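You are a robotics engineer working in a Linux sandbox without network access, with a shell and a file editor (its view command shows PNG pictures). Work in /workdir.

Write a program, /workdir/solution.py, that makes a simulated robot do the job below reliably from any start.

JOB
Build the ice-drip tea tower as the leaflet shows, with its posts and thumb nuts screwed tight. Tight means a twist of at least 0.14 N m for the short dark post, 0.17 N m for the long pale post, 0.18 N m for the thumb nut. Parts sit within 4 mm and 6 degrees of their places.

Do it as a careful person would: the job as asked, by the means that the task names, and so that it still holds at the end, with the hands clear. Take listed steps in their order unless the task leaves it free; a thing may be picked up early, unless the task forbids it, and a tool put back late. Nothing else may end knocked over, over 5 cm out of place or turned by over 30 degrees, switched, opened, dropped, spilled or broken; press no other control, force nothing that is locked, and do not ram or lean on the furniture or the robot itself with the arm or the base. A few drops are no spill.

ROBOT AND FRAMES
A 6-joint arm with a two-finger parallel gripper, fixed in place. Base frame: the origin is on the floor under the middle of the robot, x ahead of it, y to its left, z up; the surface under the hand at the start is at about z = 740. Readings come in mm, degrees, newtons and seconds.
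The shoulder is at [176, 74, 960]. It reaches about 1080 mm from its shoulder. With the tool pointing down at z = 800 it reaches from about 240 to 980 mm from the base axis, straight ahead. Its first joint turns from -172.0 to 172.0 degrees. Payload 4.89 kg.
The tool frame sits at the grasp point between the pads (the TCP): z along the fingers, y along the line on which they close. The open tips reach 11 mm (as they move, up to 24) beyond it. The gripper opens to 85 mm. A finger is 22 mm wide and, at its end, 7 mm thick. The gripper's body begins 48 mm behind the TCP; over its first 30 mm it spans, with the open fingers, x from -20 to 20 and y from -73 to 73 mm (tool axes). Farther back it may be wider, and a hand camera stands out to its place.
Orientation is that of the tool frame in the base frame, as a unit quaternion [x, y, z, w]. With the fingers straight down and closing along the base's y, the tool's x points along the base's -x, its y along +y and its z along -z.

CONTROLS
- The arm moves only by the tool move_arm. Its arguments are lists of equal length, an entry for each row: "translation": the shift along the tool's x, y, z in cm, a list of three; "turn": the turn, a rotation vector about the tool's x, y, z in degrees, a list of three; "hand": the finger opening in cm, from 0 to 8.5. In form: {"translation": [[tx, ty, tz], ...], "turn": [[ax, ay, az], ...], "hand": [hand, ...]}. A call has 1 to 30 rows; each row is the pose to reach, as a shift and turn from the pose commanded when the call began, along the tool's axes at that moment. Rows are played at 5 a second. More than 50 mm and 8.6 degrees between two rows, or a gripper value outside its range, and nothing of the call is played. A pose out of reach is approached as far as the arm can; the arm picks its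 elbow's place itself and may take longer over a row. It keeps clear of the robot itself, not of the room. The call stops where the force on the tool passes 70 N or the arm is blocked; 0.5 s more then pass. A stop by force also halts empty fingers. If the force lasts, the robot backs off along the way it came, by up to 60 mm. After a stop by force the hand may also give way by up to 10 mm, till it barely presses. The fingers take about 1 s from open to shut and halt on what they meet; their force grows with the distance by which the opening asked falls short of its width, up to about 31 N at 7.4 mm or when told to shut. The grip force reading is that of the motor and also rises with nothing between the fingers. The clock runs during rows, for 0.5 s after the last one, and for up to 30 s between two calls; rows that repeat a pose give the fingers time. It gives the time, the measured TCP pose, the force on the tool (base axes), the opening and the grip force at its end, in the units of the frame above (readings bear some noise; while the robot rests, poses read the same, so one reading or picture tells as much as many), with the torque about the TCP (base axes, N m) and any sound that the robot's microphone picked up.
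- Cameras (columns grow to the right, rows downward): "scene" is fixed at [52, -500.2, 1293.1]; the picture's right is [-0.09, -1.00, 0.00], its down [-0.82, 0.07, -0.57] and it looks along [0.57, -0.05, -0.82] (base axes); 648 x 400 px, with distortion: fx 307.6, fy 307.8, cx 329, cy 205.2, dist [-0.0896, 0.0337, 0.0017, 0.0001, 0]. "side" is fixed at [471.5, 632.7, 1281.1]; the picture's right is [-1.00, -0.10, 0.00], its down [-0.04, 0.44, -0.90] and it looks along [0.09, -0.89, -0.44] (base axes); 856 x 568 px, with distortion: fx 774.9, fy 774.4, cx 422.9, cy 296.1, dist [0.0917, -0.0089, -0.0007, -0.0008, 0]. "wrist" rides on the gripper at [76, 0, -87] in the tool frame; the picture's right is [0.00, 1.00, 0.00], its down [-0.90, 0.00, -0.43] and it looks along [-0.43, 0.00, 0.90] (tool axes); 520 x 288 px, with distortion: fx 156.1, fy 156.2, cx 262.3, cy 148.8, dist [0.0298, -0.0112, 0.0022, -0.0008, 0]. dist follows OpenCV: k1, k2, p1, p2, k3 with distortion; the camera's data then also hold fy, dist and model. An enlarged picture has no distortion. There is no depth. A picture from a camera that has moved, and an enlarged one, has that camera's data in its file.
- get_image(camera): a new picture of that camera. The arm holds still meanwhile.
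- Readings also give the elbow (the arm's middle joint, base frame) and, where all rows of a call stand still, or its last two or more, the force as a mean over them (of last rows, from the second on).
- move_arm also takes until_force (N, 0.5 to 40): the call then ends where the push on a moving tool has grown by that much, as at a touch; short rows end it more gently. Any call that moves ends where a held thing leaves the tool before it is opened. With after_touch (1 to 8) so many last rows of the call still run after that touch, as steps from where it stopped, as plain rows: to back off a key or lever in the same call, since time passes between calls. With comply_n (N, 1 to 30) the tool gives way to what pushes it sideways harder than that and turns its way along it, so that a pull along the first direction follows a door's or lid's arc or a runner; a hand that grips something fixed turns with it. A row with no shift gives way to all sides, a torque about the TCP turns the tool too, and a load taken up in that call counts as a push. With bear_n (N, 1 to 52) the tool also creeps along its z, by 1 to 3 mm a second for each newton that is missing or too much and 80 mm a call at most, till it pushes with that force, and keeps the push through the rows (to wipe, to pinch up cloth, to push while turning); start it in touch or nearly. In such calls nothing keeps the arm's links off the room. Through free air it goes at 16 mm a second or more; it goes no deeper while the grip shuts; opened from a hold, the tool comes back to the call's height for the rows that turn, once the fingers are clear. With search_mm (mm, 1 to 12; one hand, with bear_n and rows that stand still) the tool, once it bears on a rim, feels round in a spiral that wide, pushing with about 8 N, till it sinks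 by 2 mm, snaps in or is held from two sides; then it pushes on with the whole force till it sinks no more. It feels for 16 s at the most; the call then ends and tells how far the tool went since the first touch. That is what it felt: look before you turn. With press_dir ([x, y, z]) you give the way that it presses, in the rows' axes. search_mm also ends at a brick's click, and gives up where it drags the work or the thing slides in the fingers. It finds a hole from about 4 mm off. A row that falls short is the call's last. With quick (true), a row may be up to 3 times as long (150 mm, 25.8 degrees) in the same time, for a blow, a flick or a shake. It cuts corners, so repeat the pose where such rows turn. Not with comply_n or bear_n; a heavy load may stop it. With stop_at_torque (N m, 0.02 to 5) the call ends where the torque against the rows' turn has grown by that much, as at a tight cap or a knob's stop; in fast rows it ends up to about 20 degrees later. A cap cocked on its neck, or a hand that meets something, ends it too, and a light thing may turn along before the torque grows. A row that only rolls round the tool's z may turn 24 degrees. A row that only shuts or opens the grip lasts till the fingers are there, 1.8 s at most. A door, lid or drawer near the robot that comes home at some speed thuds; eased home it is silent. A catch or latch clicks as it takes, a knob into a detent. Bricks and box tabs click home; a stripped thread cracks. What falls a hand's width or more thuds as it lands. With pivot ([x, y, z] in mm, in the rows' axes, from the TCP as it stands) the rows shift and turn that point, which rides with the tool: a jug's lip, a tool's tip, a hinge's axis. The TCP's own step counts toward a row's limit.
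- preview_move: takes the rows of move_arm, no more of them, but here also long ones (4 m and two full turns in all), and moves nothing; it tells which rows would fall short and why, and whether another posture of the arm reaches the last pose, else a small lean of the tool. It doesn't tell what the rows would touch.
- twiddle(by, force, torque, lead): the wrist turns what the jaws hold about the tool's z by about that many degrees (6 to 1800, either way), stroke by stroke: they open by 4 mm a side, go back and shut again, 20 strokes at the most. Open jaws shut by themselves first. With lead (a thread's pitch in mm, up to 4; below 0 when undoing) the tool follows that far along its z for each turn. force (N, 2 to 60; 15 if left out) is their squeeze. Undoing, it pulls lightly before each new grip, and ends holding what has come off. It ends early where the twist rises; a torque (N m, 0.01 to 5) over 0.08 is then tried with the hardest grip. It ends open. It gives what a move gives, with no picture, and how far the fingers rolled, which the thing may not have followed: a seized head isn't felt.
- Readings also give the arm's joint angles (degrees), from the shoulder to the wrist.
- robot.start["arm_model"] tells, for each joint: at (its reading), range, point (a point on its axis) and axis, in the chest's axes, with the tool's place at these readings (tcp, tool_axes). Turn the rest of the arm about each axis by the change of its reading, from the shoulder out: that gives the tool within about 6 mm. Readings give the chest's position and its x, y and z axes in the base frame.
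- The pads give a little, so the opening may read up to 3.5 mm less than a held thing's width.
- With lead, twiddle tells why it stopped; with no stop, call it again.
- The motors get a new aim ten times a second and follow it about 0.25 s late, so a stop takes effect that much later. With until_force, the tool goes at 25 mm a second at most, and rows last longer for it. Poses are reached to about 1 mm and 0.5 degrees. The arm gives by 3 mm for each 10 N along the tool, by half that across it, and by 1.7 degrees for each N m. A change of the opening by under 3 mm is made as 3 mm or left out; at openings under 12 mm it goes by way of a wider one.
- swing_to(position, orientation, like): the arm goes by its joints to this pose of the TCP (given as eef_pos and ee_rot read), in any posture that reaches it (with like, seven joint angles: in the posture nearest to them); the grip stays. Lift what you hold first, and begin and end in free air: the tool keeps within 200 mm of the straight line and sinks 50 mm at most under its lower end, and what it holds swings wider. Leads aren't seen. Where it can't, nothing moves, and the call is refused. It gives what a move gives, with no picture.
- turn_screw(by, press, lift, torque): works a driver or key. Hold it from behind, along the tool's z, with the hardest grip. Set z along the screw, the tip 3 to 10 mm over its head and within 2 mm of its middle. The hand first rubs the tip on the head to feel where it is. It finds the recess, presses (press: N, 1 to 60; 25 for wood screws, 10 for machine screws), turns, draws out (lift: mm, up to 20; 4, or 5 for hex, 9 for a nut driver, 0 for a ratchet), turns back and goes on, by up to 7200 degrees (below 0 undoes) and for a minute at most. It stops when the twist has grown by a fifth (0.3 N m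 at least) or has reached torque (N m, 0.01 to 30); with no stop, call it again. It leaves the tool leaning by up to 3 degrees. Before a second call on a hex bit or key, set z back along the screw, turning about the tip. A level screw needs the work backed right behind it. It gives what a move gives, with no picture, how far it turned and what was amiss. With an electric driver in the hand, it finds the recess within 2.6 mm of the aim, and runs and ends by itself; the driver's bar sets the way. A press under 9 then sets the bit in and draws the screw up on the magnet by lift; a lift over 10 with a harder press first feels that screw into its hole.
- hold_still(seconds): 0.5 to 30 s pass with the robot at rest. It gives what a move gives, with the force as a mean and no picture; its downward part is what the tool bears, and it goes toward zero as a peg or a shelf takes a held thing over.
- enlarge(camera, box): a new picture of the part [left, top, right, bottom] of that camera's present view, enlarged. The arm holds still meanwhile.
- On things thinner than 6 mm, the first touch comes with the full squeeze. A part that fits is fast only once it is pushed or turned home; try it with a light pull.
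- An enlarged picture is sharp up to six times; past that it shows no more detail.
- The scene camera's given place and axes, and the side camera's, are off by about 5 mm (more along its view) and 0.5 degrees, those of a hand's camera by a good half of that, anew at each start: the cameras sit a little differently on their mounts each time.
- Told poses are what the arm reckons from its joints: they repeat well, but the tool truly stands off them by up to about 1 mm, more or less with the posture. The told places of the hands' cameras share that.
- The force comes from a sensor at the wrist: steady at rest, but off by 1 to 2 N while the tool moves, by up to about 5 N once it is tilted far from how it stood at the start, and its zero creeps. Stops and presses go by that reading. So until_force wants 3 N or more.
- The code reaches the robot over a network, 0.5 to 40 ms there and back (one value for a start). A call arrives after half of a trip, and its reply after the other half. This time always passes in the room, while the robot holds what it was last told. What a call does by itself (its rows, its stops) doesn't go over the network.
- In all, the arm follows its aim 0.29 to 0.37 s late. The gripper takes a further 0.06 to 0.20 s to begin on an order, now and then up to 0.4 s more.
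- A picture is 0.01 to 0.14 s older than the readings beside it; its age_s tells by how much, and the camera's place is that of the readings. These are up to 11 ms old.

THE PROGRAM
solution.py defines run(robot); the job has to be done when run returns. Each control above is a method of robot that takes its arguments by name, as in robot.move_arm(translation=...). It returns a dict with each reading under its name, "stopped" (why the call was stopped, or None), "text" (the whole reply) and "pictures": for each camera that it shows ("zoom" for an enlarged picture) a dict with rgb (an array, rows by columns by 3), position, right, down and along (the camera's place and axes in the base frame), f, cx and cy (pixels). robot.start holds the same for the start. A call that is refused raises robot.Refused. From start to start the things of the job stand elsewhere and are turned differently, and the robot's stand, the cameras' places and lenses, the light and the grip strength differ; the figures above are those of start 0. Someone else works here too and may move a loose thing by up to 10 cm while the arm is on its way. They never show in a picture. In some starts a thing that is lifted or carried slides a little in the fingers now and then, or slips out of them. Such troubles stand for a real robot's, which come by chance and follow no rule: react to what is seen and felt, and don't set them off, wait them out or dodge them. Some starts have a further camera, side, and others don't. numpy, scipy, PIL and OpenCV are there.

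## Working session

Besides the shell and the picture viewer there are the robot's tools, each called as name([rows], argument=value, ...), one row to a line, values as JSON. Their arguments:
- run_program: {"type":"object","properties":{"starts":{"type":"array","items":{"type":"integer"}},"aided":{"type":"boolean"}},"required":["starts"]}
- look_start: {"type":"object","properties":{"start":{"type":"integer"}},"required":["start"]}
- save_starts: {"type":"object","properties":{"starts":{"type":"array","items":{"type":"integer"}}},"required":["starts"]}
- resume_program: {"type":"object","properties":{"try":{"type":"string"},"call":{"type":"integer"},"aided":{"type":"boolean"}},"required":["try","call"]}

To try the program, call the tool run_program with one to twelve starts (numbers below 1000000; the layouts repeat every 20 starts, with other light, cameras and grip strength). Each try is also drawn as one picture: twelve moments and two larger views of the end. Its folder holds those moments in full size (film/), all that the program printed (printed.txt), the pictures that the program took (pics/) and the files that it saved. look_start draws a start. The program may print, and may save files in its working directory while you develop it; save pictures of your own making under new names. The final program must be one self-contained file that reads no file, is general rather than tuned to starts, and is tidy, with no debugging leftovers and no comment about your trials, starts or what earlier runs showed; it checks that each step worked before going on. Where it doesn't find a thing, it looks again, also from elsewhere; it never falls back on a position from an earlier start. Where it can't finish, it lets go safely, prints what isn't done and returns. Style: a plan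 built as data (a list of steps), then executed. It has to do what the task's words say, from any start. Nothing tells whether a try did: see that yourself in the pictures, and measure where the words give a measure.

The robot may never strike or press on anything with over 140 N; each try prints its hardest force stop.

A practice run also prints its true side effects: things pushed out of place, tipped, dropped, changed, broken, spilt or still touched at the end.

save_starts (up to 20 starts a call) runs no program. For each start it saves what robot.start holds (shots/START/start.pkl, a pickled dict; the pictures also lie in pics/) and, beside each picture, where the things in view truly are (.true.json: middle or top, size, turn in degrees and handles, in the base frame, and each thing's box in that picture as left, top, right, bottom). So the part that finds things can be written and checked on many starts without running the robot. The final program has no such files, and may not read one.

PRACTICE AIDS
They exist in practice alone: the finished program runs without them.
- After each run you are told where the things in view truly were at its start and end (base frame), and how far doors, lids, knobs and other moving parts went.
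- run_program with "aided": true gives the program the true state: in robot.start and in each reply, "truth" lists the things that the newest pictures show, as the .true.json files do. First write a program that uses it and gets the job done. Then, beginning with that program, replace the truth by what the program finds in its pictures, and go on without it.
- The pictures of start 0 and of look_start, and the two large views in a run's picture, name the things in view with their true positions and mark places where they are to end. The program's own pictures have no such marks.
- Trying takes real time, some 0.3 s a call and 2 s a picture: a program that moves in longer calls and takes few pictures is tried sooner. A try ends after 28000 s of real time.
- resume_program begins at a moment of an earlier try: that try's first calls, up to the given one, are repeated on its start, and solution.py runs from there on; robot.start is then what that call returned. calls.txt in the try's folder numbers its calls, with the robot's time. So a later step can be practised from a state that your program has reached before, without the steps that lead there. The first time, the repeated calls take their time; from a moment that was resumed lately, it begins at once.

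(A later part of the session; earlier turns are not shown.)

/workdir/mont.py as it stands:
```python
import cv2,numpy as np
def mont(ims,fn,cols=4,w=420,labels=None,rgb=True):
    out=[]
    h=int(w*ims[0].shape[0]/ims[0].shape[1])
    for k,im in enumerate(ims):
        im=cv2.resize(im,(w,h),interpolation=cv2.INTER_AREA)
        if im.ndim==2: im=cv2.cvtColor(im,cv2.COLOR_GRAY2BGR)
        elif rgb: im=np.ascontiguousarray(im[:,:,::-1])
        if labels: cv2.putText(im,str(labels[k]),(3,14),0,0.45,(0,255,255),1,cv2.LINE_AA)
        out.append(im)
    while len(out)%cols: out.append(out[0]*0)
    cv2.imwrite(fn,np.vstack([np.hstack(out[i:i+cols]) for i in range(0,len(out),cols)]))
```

```bash
cd /workdir && cat src/i_hand.py src/j_build.py
```

```text
# ----------------------------------------------------------------------------
# Taking parts and putting them down
# ----------------------------------------------------------------------------

# How a part is taken: its width; the height on its axis at which the pads meet it when it stands, and how far the
# tips reach past that; the like height when it lies; how far the hand may lean while putting it in its place.
Grip = collections.namedtuple('Grip', 'width station depth lying_station most_skew')
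GRIPS = {
    'dark post': Grip(25, 60, 14, 50, 3),
    'pale post': Grip(25, 76, 14, 58, 3),
    'nut': Grip(28, 9, 6, 7, 3),
    'shelf': Grip(54, 5, 3.7, 5, 37),
    'beaker': Grip(56, 52, 10, 40, 14),
    'ice funnel': Grip(56, 78, 10, 62, 14),
    'leaf funnel': Grip(48, 60, 9, 50, 14),
    'basket': Grip(48.6, 32, 2.7, 16, 14),
    'ring': Grip(42, 13.5, 3, 13.5, 14),
    'plate': Grip(44, 11.5, 3, 11.5, 14),
    'lid': Grip(56, 12.5, 3, 12.5, 14),
    'needle': Grip(20, 93, 7, 93, 14),
}
MARGINS = {15.0: 0, 9.0: 12, 5.0: 35, 2.5: 90}     # room around the hand, and what having so little of it costs
LEANS = (0, 12, -12, 24, -24, 36, -36, 45, -45, 54, -54)


class Grasp:
    """One way to take a part: the hand's yaw and lean, a shift along the part, and how much shallower it grips."""

    def __init__(self, part, yaw, lean, along=0.0, shallower=0.0):
        self.part, self.yaw, self.lean, self.along, self.shallower = part, yaw, lean, along, shallower
        grip = GRIPS[part.name]
        self.width, point, depth = grip.width, [along, 0, grip.station], grip.depth
        if part.lying:
            point, depth = [0, 0, grip.lying_station + along], 12 - shallower
            self.width *= 1.155 if 'post' in part.name else 1
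        point, axes, tip = apply(part.place, point), hand_axes(yaw, lean), tip_reach(self.width)
        tool = pose(point - axes @ [-5 * np.sign(lean), 0, tip - depth], axes)
        lowest = apply(tool, [[-11, 0, tip], [11, 0, tip]])[:, 2].min()
        on_flange = depth < 4 and (abs(lean) <= grip.most_skew or part.name == 'shelf')
        self.tool = shifted(tool, Z * max(0.0, (point[2] - depth if on_flange else TABLE + 2.5) - lowest))
        self.hold = inverse(self.tool) @ part.place
        self.skew = angle_between(-axes[:, 2], part.place[:3, 2])
        self.opening = min(85.0, self.width + 20)
        self.cost = None

    def renewed(self):
        """The like grasp on the part as it is placed now."""
        yaw = min(grasp_yaws(self.part, self.yaw), key=lambda other: abs(wrap(other - self.yaw)))
        grasp = Grasp(self.part, yaw, self.lean, self.along, self.shallower)
        grasp.opening = self.opening
        return grasp


def grasp_yaws(part, start):
    """The hand's yaws with which the pads meet the part squarely."""
    if part.lying:
        return bearing(part.place[:3, 2]) + np.array([0, 180])
    if part.name == 'shelf':
        return bearing(part.place[:3, 0]) + np.array([0, 180])
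    if 'post' in part.name:
        return bearing(part.place[:3, 1]) + np.arange(0, 360, 60)
    return start + np.arange(0, 360, 15)


def spins(part, place):
    """The places that differ from this one only by a turn that makes no difference for the part."""
    if abs(place[2, 2]) < 0.94:
        return [place]
    return [place @ pose(rotation=turn(Z * angle)) for angle in range(0, 360, 180 if part.name == 'shelf' else 15)]


class Handler(Scout):
    """Chooses grasps, takes parts, follows them in the fingers and sets them down."""

    def room_cost(self, tool, opening, part, hold=None):
        """What the tightness of this pose costs; infinite where the hand cannot go there from above."""
        if self.kin.solve(tool) is None:
            return np.inf
        for margin, cost in MARGINS.items():
            if self.room.fits(tool, opening, margin, part, hold is not None):
                lifted = self.lifted(tool, opening, part, inverse(tool) @ part.place if hold is None else hold)
                return np.inf if self.kin.solve(lifted, 1.0) is None else cost
        return np.inf

    def wrist_cost(self, tool):
        joints = self.kin.solve(tool)
        return np.inf if joints is None else 0.04 * abs(joints[5]) + 0.3 * abs(joints[4] - 90) * (abs(joints[4] - 90) > 30)

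    def best_of(self, options, extra_cost):
        """The cheapest of these (cost, option) pairs once the dearer-to-find extra cost is added, or None."""
        best, least = None, np.inf
        for cost, option in sorted(options, key=lambda pair: pair[0]):
            if cost >= least:
                break
            cost += extra_cost(option)
            if cost < least:
                best, least = option, cost
        return best, least

    def placing(self, part, hold, place, width):
        """The best hand pose that puts the held part at the place, and its cost."""
        tools = [spun @ inverse(hold) for spun in spins(part, place)]
        return self.best_of([(self.wrist_cost(tool), tool) for tool in tools],
                            lambda tool: self.room_cost(tool, min(85, width + 12), part, hold))

    def grasps(self, part):
        """All ways to take the part, each with a first estimate of its cost."""
        variants = [(0, 0)]
        if part.name == 'shelf':
            variants += [(along, 0) for along in (22, -22, 44, -44)]
        elif part.lying and part.shape.height > 60 and part.name != 'needle':
            variants += [(12, 0), (-12, 0), (12, 7)]
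        options = []
        for yaw, lean, variant in itertools.product(grasp_yaws(part, self.azimuth(part.middle)), LEANS, variants):
            grasp = Grasp(part, yaw, lean, *variant)
            options.append((self.wrist_cost(grasp.tool) + abs(lean) + 0.6 * abs(variant[0]) + 3 * variant[1], grasp))
        return options

    def grasp_cost(self, grasp):
        """What the tightness around the grasp costs. Narrows the opening where that helps."""
        if grasp.cost is None:
            grasp.cost = self.room_cost(grasp.tool, grasp.opening, grasp.part)
            narrow = min(85, grasp.width + 12)
            if grasp.cost > 8 and (cost := 8 + self.room_cost(grasp.tool, narrow, grasp.part)) < grasp.cost:
                grasp.cost, grasp.opening = cost, narrow
        return grasp.cost

    def carrying(self, options, place):
        """The best of these grasps for carrying the part to the place, and the cost of that."""
        def cost(grasp):
            here = self.grasp_cost(grasp)
            return here if here == np.inf else here + self.placing(grasp.part, grasp.hold, place, grasp.width)[1]
        return self.best_of(options, cost)

    def direct_grasp(self, part, seat):
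        """The best grasp with which the part can go straight to its seat, and its cost."""
        most = GRIPS[part.name].most_skew
        return self.carrying([(cost + grasp.skew, grasp) for cost, grasp in self.grasps(part) if grasp.skew <= most], seat)

    def righting(self, options):
        """Those of the grasps with which the part can be stood upright, a steep hand costing extra."""
        return [(cost + grasp.skew + 2 * max(0, grasp.skew - 55), grasp) for cost, grasp in options if grasp.skew < 80]

    def free_spots(self, part, count=6):
        """Spots on the table with room around them and within easy reach, the best first."""
        spots = GRID[::5, ::5][ndimage.binary_erosion(self.finder.cells, iterations=14)[::5, ::5]]
        free = np.min([clearance(spots + Z * min(thing.middle[2] - TABLE, 15 if thing.name == 'leaflet' else 999),
                                 thing.solids) - 0.2 * (thing.middle[2] - TABLE) * (thing.name != 'leaflet')
                       for thing in self.room.apart_from(part)], axis=0)
        reach = np.hypot(*(spots - self.kin.origin)[:, :2].T)
        cost = (0.1 * np.linalg.norm(spots - part.middle, axis=1) + 1.5 * np.maximum(0, 110 - free)
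                + 0.5 * np.maximum(0, np.abs(reach - 600) - 130))
        chosen = []
        for i in np.argsort(cost):
            if free[i] > part.shape.radius + 20 and all(flat_distance(spots[i], spot) > 90 for spot in chosen):
                chosen.append(spots[i])
            if len(chosen) == count:
                break
        return chosen

    def standing_places(self, part):
        places = [pose(spot) for spot in self.free_spots(part)]
        if 'funnel' in part.name:
            return [rack.place @ pose([x, 0, 6]) for rack in self.room.named('rack') for x in (75, -15)] + places
        return places

    def lying_places(self, part):
        """The part as it lies now, moved to free spots and turned so that its top points toward the robot."""
        for spot, turned in itertools.product(self.free_spots(part), (180, 130, 230, 90, 270)):
            spin = self.azimuth(spot) + turned - bearing(part.place[:3, 2])
            place = nudged(part.place, pose(part.middle), [0, 0, 0, 0, 0, spin])
            place = shifted(place, (spot - part.middle) * [1, 1, 0])
            if needed_rise(apply(place, part.shape.corners) + Z, self.room.apart_from(part), 15, 0) <= 0:
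                yield place

    def supposing(self, part, place, question):
        """The question's answer if the part were at the place."""
        actual, part.place = part.place, place
        try:
            return question()
        finally:
            part.place = actual

    def next_move(self, part, seat):
        """The grasp to use now, and the place to put the part at on the way (None: straight to its seat)."""
        grasp, cost = self.direct_grasp(part, seat)
        moves = [(cost, (grasp, None))]
        options = self.grasps(part) if cost > 90 else []
        for rank, place in enumerate(self.standing_places(part) if options else ()):
            grasp, cost = self.carrying(self.righting(options), place)
            if cost + 60 + 5 * rank < min(move[0] for move in moves):
                after = self.supposing(part, place, lambda: self.direct_grasp(part, seat)[1])
                moves.append((cost + 60 + 5 * rank + after, (grasp, place)))
        for place in self.lying_places(part) if part.lying else ():
            if min(move[0] for move in moves) < 260:
                break
            grasp, cost = self.carrying(options, place)
            if cost < np.inf:
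                after = self.supposing(part, place, lambda: self.best_of(self.righting(self.grasps(part)), self.grasp_cost)[1])
                moves.append((cost + 120 + after, (grasp, place)))
        cost, move = min(moves, key=lambda move: move[0])
        if cost == np.inf:
            raise Trouble(f'the hand finds no way to take the {part.name}')
        return move

    def confirm(self, part, view):
        """Fits the loose part to the picture; tells whether it is there."""
        found = self.finder.settle(part.kind, part.place, [view], self.room.apart_from(part))
        if found.score < 0.3:
            return False
        part.place, part.score = found.place, found.score
        return True

    def take(self, grasp):
        """Takes the part. Returns False, with the hand still empty, where it is no longer in its place."""
        part = grasp.part
        self.travel(self.lifted(grasp.tool, grasp.opening), grasp.opening)
        top = apply(part.place, part.shape.corners)[:, 2].max()
        lowest = apply(grasp.tool, hand_points(round(grasp.opening))[0])[:, 2].min()
        for above in (max(0.0, top + 14 - lowest), 0.0):
            if not self.confirm(part, self.camera.frame(apply(part.place, part.shape.corners), 20)):
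                return False
            grasp = grasp.renewed()
            if above:
                self.expect_free(self.arm.move(shifted(grasp.tool, Z * above), step=25))
            elif self.arm.move(grasp.tool, step=5, until_force=5):
                return False
        if not self.confirm(part, self.camera.frame(apply(part.place, part.shape.corners), 10)):
            return False
        grasp = grasp.renewed()
        if np.linalg.norm(grasp.tool[:3, 3] - self.arm.tool[:3, 3]) > 1.0:
            self.expect_free(self.arm.move(grasp.tool))
        self.arm.play([self.arm.aim], grasp.width - 9)
        if not grasp.width - 5 < self.arm.opening < grasp.width + 2:
            raise Trouble(f'the fingers did not close on the {part.name} as they should')
        self.held, self.hold = part, squared(inverse(self.arm.tool) @ part.place, part)
        self.fitted = None
        self.track(self.camera.frame(self.load_points(), 10))
        self.expect_free(self.arm.move(shifted(self.arm.aim, Z * 34), step=12))
        return True

    def find_again(self, part):
        self.rise()
        others = self.room.apart_from(part)
        views = self.close_views(part.middle * [1, 1, 0] + Z * (TABLE + 20), (-50, 50), 230, 170)
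        found = self.finder.candidates(part.kind, part.kind.tilts + part.kind.rare_tilts, views, others, (part.middle, 170))
        if not found or found[0].score < 0.33:
            raise Trouble(f'the {part.name} is not to be found')
        part.place, part.score = found[0].place, found[0].score

    def load_points(self):
        return apply(self.arm.tool @ self.hold, self.held.shape.corners)

    def track(self, view):
        """Fits the held part's pose in the fingers to the picture."""
        tool, shape = self.arm.tool, self.held.shape
        place = refine(shape, tool @ self.hold, [view], [3, 0.3, 3, 0, 3, 0], tool @ pose(Z * 15))
        fitted = inverse(tool) @ place
        if self.fitted is not None:
            self.hold = squared(fitted @ inverse(self.fitted) @ self.hold, self.held)
        self.fitted = fitted
        self.held.place = tool @ self.hold
        return support(shape, place, [view])[0]

    def lower(self, tool, entry):
        """Lowers the hand toward this pose till it bears, slowly where the part may meet something."""
        aim, heights, height = self.arm.corrected(tool), [], self.arm.tool[2, 3] - tool[2, 3]
        while height > -12:
            height -= 1.2 if height < 10 or entry - 4 < height < entry + 6 else 4
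            heights.append(height)
        self.arm.follow([shifted(aim, Z * h) for h in heights], until_force=4)

    def let_go(self, width):
        self.held.place = self.arm.tool @ self.hold
        self.arm.play([self.arm.aim], min(85, width + 12))
        self.held = self.hold = None

    def rise(self):
        self.expect_free(self.arm.move(self.lifted(self.arm.aim, self.arm.opening, self.held, self.hold), step=25))

    def park(self, place, width):
        """Stands the held part at the place."""
        part = self.held
        tool = self.placing(part, self.hold, place, width)[0]
        place = tool @ self.hold
        self.travel(shifted(tool, Z * 45))
        self.track(self.camera.frame(self.load_points(), 10))
        tool = place @ inverse(self.hold)
        self.arm.move(shifted(tool, Z * 38))
        self.lower(tool, 26 if place[2, 3] > TABLE and not part.lying else 0)
        self.let_go(width)
        self.rise()
        part.place = place


def squared(hold, part):
    """The pose that a part takes between the shut pads: in their middle and square to them."""
    axis = unit(hold[:3, 2] * [1, 0, 1])
    across = np.cross(Y, axis)
    period = {'shelf': 180}.get(part.name, 30 if 'post' in part.name else 1)
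    spin = period * round(np.degrees(np.arctan2(hold[1, 0], hold[:3, 0] @ across)) / period)
    return pose(hold[:3, 3] * [1, 0, 1], np.column_stack([across, Y, axis]) @ turn(Z * spin))


# ----------------------------------------------------------------------------
# The tower
# ----------------------------------------------------------------------------

class Step:
    """One part of the leaflet.

    It ends `height` above the table and `offset` along the base from its middle, on the part of the step `on`.
    It meets that part `entry` above its seat. A part that is screwed needs the twist `torque`.
    """

    def __init__(self, label, name, on, height, entry, offset=0.0, torque=0.0):
        self.label, self.name, self.on = label, name, on
        self.height, self.entry, self.offset, self.torque = height, entry, offset, torque


PLAN = [
    Step('first dark post', 'dark post', 'base', 24, 10, STUD, 0.14),
    Step('second dark post', 'dark post', 'base', 24, 10, -STUD, 0.14),
    Step('beaker', 'beaker', 'base', 20, 4),
    Step('lower shelf', 'shelf', 'base', 102, 20),
    Step('first pale post', 'pale post', 'base', 112, 10, STUD, 0.17),
    Step('second pale post', 'pale post', 'base', 112, 10, -STUD, 0.17),
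    Step('lower ring', 'ring', 'lower shelf', 103, 9),
    Step('leaf funnel', 'leaf funnel', 'lower ring', 95, 26),
    Step('basket', 'basket', 'leaf funnel', 139, 28),
    Step('drip plate', 'plate', 'basket', 168, 7),
    Step('upper shelf', 'shelf', 'base', 206, 20),
    Step('first nut', 'nut', 'base', 216, 10, STUD, 0.18),
    Step('second nut', 'nut', 'base', 216, 10, -STUD, 0.18),
    Step('upper ring', 'ring', 'upper shelf', 207, 9),
    Step('ice funnel', 'ice funnel', 'upper ring', 199, 26),
    Step('lid', 'lid', 'ice funnel', 283, 8),
    Step('needle', 'needle', 'lid', 216, 84),
]


class Builder(Handler):
    def __init__(self, robot):
        super().__init__(robot)
        self.built = {}

    def seat_of(self, step):
        base, under = self.built['base'], self.built[step.on]
        axis = apply(under.place, [step.offset, 0, under.shape.height])
        return pose([axis[0], axis[1], TABLE + step.height], base.place[:3, :3])

    def fetch(self, step):
        """Takes a part for the step in such a way that it can be put in its place. Returns the grasp."""
        loose = [part for part in self.room.named(step.name) if part not in self.built.values()]
        if not loose:
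            raise Trouble(f'no {step.name} is to be seen')
        part = max(loose, key=lambda thing: flat_distance(thing.middle, self.kin.origin))
        for _ in range(6):
            grasp, place = self.next_move(part, self.seat_of(step))
            if not self.take(grasp):
                self.find_again(part)
            elif place is None:
                return grasp
            else:
                self.park(place, grasp.width)
        raise Trouble(f'the {step.name} cannot be taken upright')

    def fit_tower(self, views, slack, pivot, reaches=REACHES):
        """Fits the tower as a whole to the pictures."""
        tower = list(self.built.values())
        covers = self.held.solids if self.held else []
        move = align([(t.shape, t.place) for t in tower], views, slack, pose(pivot), covers, reaches)
        for thing in tower:
            thing.place = move @ thing.place

    def fit_member(self, part, views, slack):
        """The place of one part of the tower, fitted to the pictures."""
        covers = [s for thing in [*self.built.values(), self.held] if thing not in (part, None) for s in thing.solids]
        return refine(part.shape, part.place, views, slack, covers=covers)

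    def insert(self, step, grasp):
        part = self.held
        tool = self.placing(part, self.hold, self.seat_of(step), grasp.width)[0]
        spin = inverse(self.seat_of(step)) @ tool @ self.hold
        self.travel(shifted(tool, Z * (step.entry + 22)))
        view = self.camera.frame(np.vstack([self.load_points(), self.seat_of(step)[:3, 3]]), 30)
        self.track(view)
        self.fit_tower([view], [0.3, 0.3, 0, 0, 0, 0.1], self.seat_of(step)[:3, 3])
        tool = self.seat_of(step) @ spin @ inverse(self.hold)
        self.arm.move(shifted(tool, Z * (step.entry + 10)))
        self.lower(tool, step.entry)
        for _ in range(2):
            if self.arm.tool[2, 3] - tool[2, 3] > (5.5 if step.torque else 2):
                self.arm.play([self.arm.aim] * 3, bear_n=5, search_mm=3)
        self.track(self.camera.frame(self.load_points(), 15))
        return part.place[2, 3] - self.seat_of(step)[2, 3]

    def inspect(self, step):
        part = self.built[step.label]
        views = self.close_views(self.built['base'].place[:3, 3] + Z * (step.height + part.shape.height / 2), (-70, 110), 160, 115)
        self.fit_tower(views, [3, 3, 0, 0, 0, 4], part.middle, (9, 7, 5, 4) + REACHES)
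        part.place = self.fit_member(part, views, [2, 2, 4, 2, 2, 5 * (part.kind.symmetry > 0)])

    def put(self, step):
        grasp = self.fetch(step)
        part = self.held
        if self.insert(step, grasp) > 9:
            raise Trouble(f'the {step.name} stands proud')
        self.let_go(grasp.width)
        if step.torque:
            self.screw(step, part)
        self.rise()
        self.built[step.label] = part
        self.inspect(step)

    def screw(self, step, part):
        grip = GRIPS[step.name]
        part.place = pose(part.place[:3, 3], turn(Z * bearing(part.place[:3, 0])))
        view = self.camera.frame(apply(part.place, part.shape.corners), 10)
        part.place = self.fit_member(part, [view], [1, 1, 0.5, 0, 0, 3 * (part.kind.symmetry > 0)])
        height = grip.station + tip_reach(grip.width) - grip.depth
        self.arm.move(self.arm.corrected(pose(apply(part.place, Z * height), hand_axes(bearing(self.arm.aim[:3, 0])))))
        for _ in range(3):
            reply = self.arm.note(self.robot.twiddle(by=1800, force=20, torque=step.torque * 1.35, lead=1.25))
            self.arm.aim = self.arm.tool.copy()
            part.place = part.place @ pose(rotation=turn(Z * -reply['fingers rolled']))
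            if reply['stopped']:
                break
        part.place[2, 3] = TABLE + step.height


def run(robot):
    builder = Builder(robot)
    builder.survey()
    builder.built['base'] = builder.room.named('base')[0]
    for step in PLAN:
        builder.put(step)
```

```bash
cd /workdir && cat src/z_dev.py dev_extra.py dev.py sh.py x2.py; ls runs; ls runs/011_start0 | head -40
```

```text
# ---------------- development hooks (not part of the final program) ----------------
import pickle, time, traceback, os
np.set_printoptions(precision=2, suppress=True, linewidth=200)
_log = open('log.txt', 'w')
_S = dict(calls=0, pics=0, t=0.0, b=None, depth=0, truth=None)
def LOG(*a):
    print(f"[{_S['t']:6.1f} c{_S['calls']} p{_S['pics']}]" + ' ' * _S['depth'], *a, file=_log, flush=True)
def P6(T):
    return f"{T[:3,3].round(1)} r{turn_vector(T).round(1)}"
def brief(x):
    if isinstance(x, Thing): return f"<{x.name} {x.middle.round(1)} tilt{x.tilt:.0f} s{x.score:.2f}>"
    if isinstance(x, Grasp): return f"<grasp {x.part.name} yaw{x.yaw:.0f} lean{x.lean} skew{x.skew:.0f} open{x.opening:.0f} along{x.along}>"
    if isinstance(x, Step): return x.label
    if isinstance(x, View): return f"view{getattr(x,'number','')}"
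    if isinstance(x, np.ndarray) and x.shape == (4, 4): return f"T{x[:3,3].round(1)}"
    if isinstance(x, (tuple, list)): return '(' + ','.join(brief(y) for y in x[:6]) + ')'
    if isinstance(x, float): return f"{x:.2f}"
    return str(x)
class _Robot:
    def __init__(self, robot):
        self._r = robot; self.start = robot.start; self.Refused = robot.Refused
    def __getattr__(self, name):
        f = getattr(self._r, name)
        def call(**k):
            r = f(**k); _S['calls'] += 1
            if r.get('truth'): _S['truth'] = r['truth']
            if 't' in r: _S['t'] = r['t']
            if name == 'enlarge': _S['pics'] += 1
            elif name == 'move_arm':
                o = {a: b for a, b in k.items() if a not in ('translation', 'turn', 'hand')}
                if o or r['stopped'] or r.get('sound') or abs(k['hand'][-1] - _S.get('hand', 0)) > 0.1 and len(k['hand']) == 1:
                    LOG('  . move', len(k['hand']), 'hand', round(k['hand'][-1] * 10, 1), o or '', (r['stopped'] or '').replace('the force on the tool changed by as much as was asked', 'TOUCH').split('; the commanded')[0], r.get('the tool went since the first touch', ''), np.array(r['eef_pos']), 'F', np.array(r['force']), 'op', r['opening'], r['gripper_force'], r.get('sound', '') or '')
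                _S['hand'] = k['hand'][-1]
            else: LOG('  .', name, k, ' | '.join(l for l in r['text'].split('\n') if not l.startswith(('ee_rot', 'joint', 'elbow', 'chest', 'gripper_f', 'force')))[:900])
            return r
        return call
def _trace(cls, *names):
    for name in names:
        def make(f, name):
            def g(self, *a, **k):
                LOG('>', name, *[brief(x) for x in a]); _S['depth'] += 1; t0 = time.process_time()
                try: r = f(self, *a, **k)
                finally: _S['depth'] -= 1
                dt = time.process_time() - t0
                if r is not None or dt > 3: LOG('<', name, brief(r), f'cpu{dt:.1f}' if dt > 1 else '')
                return r
            return g
        if hasattr(cls, name): setattr(cls, name, make(getattr(cls, name), name))
def _state():
    b = _S['b']
    return dict(things=[(t.name, t.place.copy(), t.score) for t in b.room.things], mount=b.camera.mount.copy(), tool=b.arm.tool.copy(), opening=b.arm.opening,
                held=None if b.held is None else b.room.things.index(b.held), hold=b.hold, built={k: b.room.things.index(v) for k, v in b.built.items()},
                grey=None if b.finder is None else b.finder.grey, bias=b.camera.bias.copy(), on_tool=b.camera.on_tool.copy(), truth=_S['truth'])
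_take = Camera.take
def take(self, box):
    v = _take(self, box); v.number = _S['pics']
    os.makedirs('views', exist_ok=True)
    pickle.dump(dict(told=v.told, f=v.f, centre=v.centre, rgb=cv2.imencode('.png', v.raw)[1], covers=v.covers, state=_state()), open(f'views/{v.number:03d}.pkl', 'wb'))
    return v
Camera.take = take
_init = View.__init__
def init(self, picture, *a):
    _init(self, picture, *a); self.raw = picture['rgb']
View.__init__ = init
_binit = Builder.__init__
def binit(self, robot):
    _binit(self, robot); _S['b'] = self
    if RESUME:
        st = pickle.load(open(RESUME, 'rb'))
        self.room.things += [Thing(KINDS[n], p, s) for n, p, s in st['things']]
        self.built = {k: self.room.things[i] for k, i in st['built'].items()}
        self.camera.mount[:] = st['mount']; self.camera.bias = st['bias']; self.camera.on_tool = st['on_tool']
        self.finder = Finder(st['grey'], np.unpackbits(st['cells'])[:GRID[..., 0].size].reshape(GRID.shape[:2]) > 0)
        self.survey = lambda: None
        PLAN[:] = [s for s in PLAN if s.label not in self.built]
Builder.__init__ = binit
_put = Builder.put
def put(self, step):
    st = _state(); st['cells'] = np.packbits(self.finder.cells)
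    pickle.dump(st, open(f"state_{_S['calls']}.pkl", 'wb'))
    if STOP == step.label: raise SystemError('dev stop')
    return _put(self, step)
Builder.put = put
exec(open('/workdir/dev_extra.py').read())
_run = run
def run(robot):
    if RESUME:
        robot.start.update({k: v for k, v in pickle.load(open(os.path.dirname(RESUME) + '/start.pkl', 'rb')).items() if k not in robot.start or k in ('pictures', 'arm_model')})
    pickle.dump(dict(robot.start), open('start.pkl', 'wb'))
    _S['truth'] = robot.start.get('truth')
    try: _run(_Robot(robot))
    except Exception:
        LOG(traceback.format_exc()); print(traceback.format_exc()[-300:])
    if _S['b'] is not None: print('built', len(_S['b'].built) - 1, 't', _S['t'])
_track = Handler.track
def true_of(part):
    c = [t for t in _S['truth'] or () if t['name'].endswith(part.name) and np.linalg.norm(t['centre'] - part.middle) < 25]
    return (f"TRUE d{(c[0]['centre'] - part.middle).round(1)} tilt{c[0]['tilt']}") if c else ''
def track(self, view):
    h = self.hold.copy(); r = _track(self, view); c = apply(inverse(h), Z * 15)
    LOG('  track', brief(view), 'fit-hold', apply(self.fitted, c) - Z * 15, turn_vector(self.fitted @ inverse(h))[1].round(1), 'change', apply(self.hold, c) - Z * 15, turn_vector(self.hold @ inverse(h))[1].round(1), 'support', brief(r), true_of(self.held), f'own tilt{self.held.tilt:.1f}'); return r
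Handler.track = track
_confirm = Handler.confirm
def confirm(self, part, view):
    p = part.place.copy(); m = part.middle; r = _confirm(self, part, view)
    LOG('  confirm', brief(view), r, brief(part), 'moved', part.middle - m, turn_vector(part.place @ inverse(p))[2].round(1)); return r
Handler.confirm = confirm
_ct = Builder.fit_tower
def ct(self, views, *a):
    p = self.built['base'].place.copy(); r = _ct(self, views, *a); b = self.built['base']
    LOG('  tower', brief(views), 'base moved', (b.place - p)[:2, 3], turn_vector(b.place @ inverse(p))[2].round(2), true_of(b)); return r
Builder.fit_tower = ct
_fm = Builder.fit_member
def fm(self, part, views, *a):
    r = _fm(self, part, views, *a); b = self.built['base']; t = Thing(part.kind, r)
    LOG('  member', brief(views), part.name, 'moved', (r - part.place)[:3, 3], 'on base', apply(inverse(b.place), r[:3, 3]), f'tilt{t.tilt:.1f}', true_of(t)); return r
Builder.fit_member = fm
_sv = Scout.survey
def sv(self):
    _sv(self); LOG('mount', P6(self.camera.mount), 'bias', self.camera.bias)
    for t in self.room.things: LOG('   ', brief(t))
Scout.survey = sv
_trace(Builder, 'put', 'take', 'park', 'screw', 'insert', 'next_move', 'find_again', 'survey', 'scan_table')
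import pickle,glob,sys,time,json,os
from mont import mont
for f in sorted(glob.glob('/workdir/src/[a-y]_*.py')): exec(compile(open(f).read(),f,'exec'))
np.set_printoptions(precision=2,suppress=True,linewidth=170)
NAMES={'tower base':'base','glass beaker':'beaker','tower shelf':'shelf','seat ring':'ring','leaf funnel':'leaf funnel','leaf basket':'basket','drip plate':'plate','ice funnel':'ice funnel','funnel lid':'lid','valve needle':'needle','short dark post':'dark post','long pale post':'pale post','thumb nut':'nut'}
def draw(view,items,zoom=1,crop=None):
    im=(255*np.clip(view.rgb/255*1.3,0,1)).astype(np.uint8)
    im=cv2.resize(im,None,fx=zoom,fy=zoom,interpolation=cv2.INTER_CUBIC)
    for sh,T in items:
        p,uv,n=view.outline(sh,T)
        for q in uv[view.inside(uv,0)]:
            q=(q+0.5)*zoom-0.5
            cv2.circle(im,(int(q[0]*16),int(q[1]*16)),10,(0,255,0),-1,cv2.LINE_AA,4)
    if crop:
        c=(view.project(crop[0])+0.5)*zoom;r=crop[1]*view.scale(crop[0])*zoom
        im=cv2.getRectSubPix(im,(int(2*r),int(2*r)),tuple(map(float,c)))
    return im
def tpose(t):
    n=NAMES[t['name']]
    return n,pose([*t['centre'][:2],t['foot_top_z'][0]],turn(Z*t['yaw']))
def loadview(run,n):
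    d=pickle.load(open(f'/workdir/runs/{run}/views/{n:03d}.pkl','rb'));st=d['state'];T=d['told']
    pic=dict(rgb=cv2.imdecode(d['rgb'],1),position=T[:3,3],right=T[:3,0],down=T[:3,1],along=T[:3,2],f=d['f'],cx=d['centre'][0],cy=d['centre'][1])
    v=View(pic,st['mount'],d['covers']);v.raw=pic['rgb'];v.st=st;v.tool=st['tool']
    v.things=[Thing(KINDS[n],p,s) for n,p,s in st['things']]
    v.held=None if st['held'] is None else v.things[st['held']]
    if v.held: v.held.place=st['tool']@st['hold']
    return v
def show(run,ns,fn='v/a.png',cols=2,w=800,overlay=True,gain=1.5):
    ims=[]
    for n in ns:
        v=loadview(run,n);z=2
        im=cv2.resize((255*np.clip(v.raw/255*gain,0,1)**0.85).astype(np.uint8),None,fx=z,fy=z,interpolation=cv2.INTER_CUBIC)
        for t in v.things if overlay else ():
            if apply(inverse(v.pose),t.middle)[2]<20: continue
            p,uv,_=v.outline(t.shape,t.place,[s for o in v.things if o is not t for s in o.solids])
            for q in uv[v.inside(uv,0)]:
                q=(q+0.5)*z-0.5;cv2.circle(im,(int(q[0]*16),int(q[1]*16)),20,(0,255,0),-1,cv2.LINE_AA,4)
        ims.append(im)
    mont(ims,fn,cols=cols,w=w,labels=list(ns))
from dev import *
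a=sys.argv[2:];ov='-n' not in a;a=[x for x in a if x!='-n'];cols=2 if len(a)<=6 else 3
show(sys.argv[1],[int(x) for x in a],cols=cols,w=1600//cols,overlay=ov)
import pickle
np.set_printoptions(precision=2, suppress=True, linewidth=200)
def run(robot):
    R='/workdir/runs/011_start26/'
    robot.start.update({k: v for k, v in pickle.load(open(R+'start.pkl', 'rb')).items() if k not in robot.start or k in ('pictures', 'arm_model')})
    b = Builder(robot); arm = b.arm
    st = pickle.load(open(R+'state_77.pkl', 'rb'))
    b.room.things += [Thing(KINDS[n], p, s) for n, p, s in st['things']]
    b.built = {k: b.room.things[i] for k, i in st['built'].items()}
    b.camera.mount[:] = st['mount']; b.camera.bias = st['bias']; b.camera.on_tool = st['on_tool']
    post, base = b.built['first dark post'], b.built['base']
    post.place = pose(apply(base.place, [75, 0, 24]), turn(Z * bearing(post.place[:3, 0])))
    f = open('log.txt', 'w')
    yaw = min(grasp_yaws(post, 0), key=lambda y: abs(wrap(y - bearing(base.place[:3, 0]))))
    g = Grasp(post, yaw, 0)
    b.travel(shifted(g.tool, Z * 70), 45); arm.move(g.tool, step=10)
    def look():
        v = b.camera.frame(apply(base.place, base.shape.corners), 5)
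        base.place = refine(base.shape, base.place, [v], [2, 2, 0, 0, 0, 3], covers=post.solids, reaches=(6, 4) + REACHES)
        return bearing(base.place[:3, 0])
    y0 = look()
    arm.play([arm.aim], 16); t0 = arm.aim.copy()
    def rep(tag, pic=False):
        r = arm.reply
        print(tag, 'roll', turn_vector(inverse(t0) @ arm.tool)[2].round(1), 'Tz', r['wrist_torque'][2], 'F', arm.force, 'op', arm.opening, r.get('sound', ''), 'base %.2f' % (look() - y0) if pic else '', file=f, flush=True)
    rep('shut', True)
    for a in list(range(1, 13)) + list(range(11, -14, -1)):
        arm.play([t0 @ pose(rotation=turn(Z * a))] * 2); rep(a, a % 3 == 0)
002_start0
003_start0
003_start15
003_start17
004_start0
005_start0
005_start12
005_start15
005_start6
006_start21
006_start23
006_start25
006_start26
006_start28
006_start30
006_start31
006_start32
006_start35
006_start36
006_start37
006_start39
007_start0
007_start21
007_start26
007_start39
008_start0
009_start0
009_start21
009_start26
009_start39
010_start0
011_start0
011_start21
011_start26
011_start39
012_start26
calls.txt
film
film.png
log.txt
pics
printed.txt
solution.py
start.pkl
state_131.pkl
state_152.pkl
state_175.pkl
state_202.pkl
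state_227.pkl
state_250.pkl
state_273.pkl
state_295.pkl
state_317.pkl
state_339.pkl
state_368.pkl
state_39.pkl
state_397.pkl
state_418.pkl
state_440.pkl
state_462.pkl
state_90.pkl
views
```

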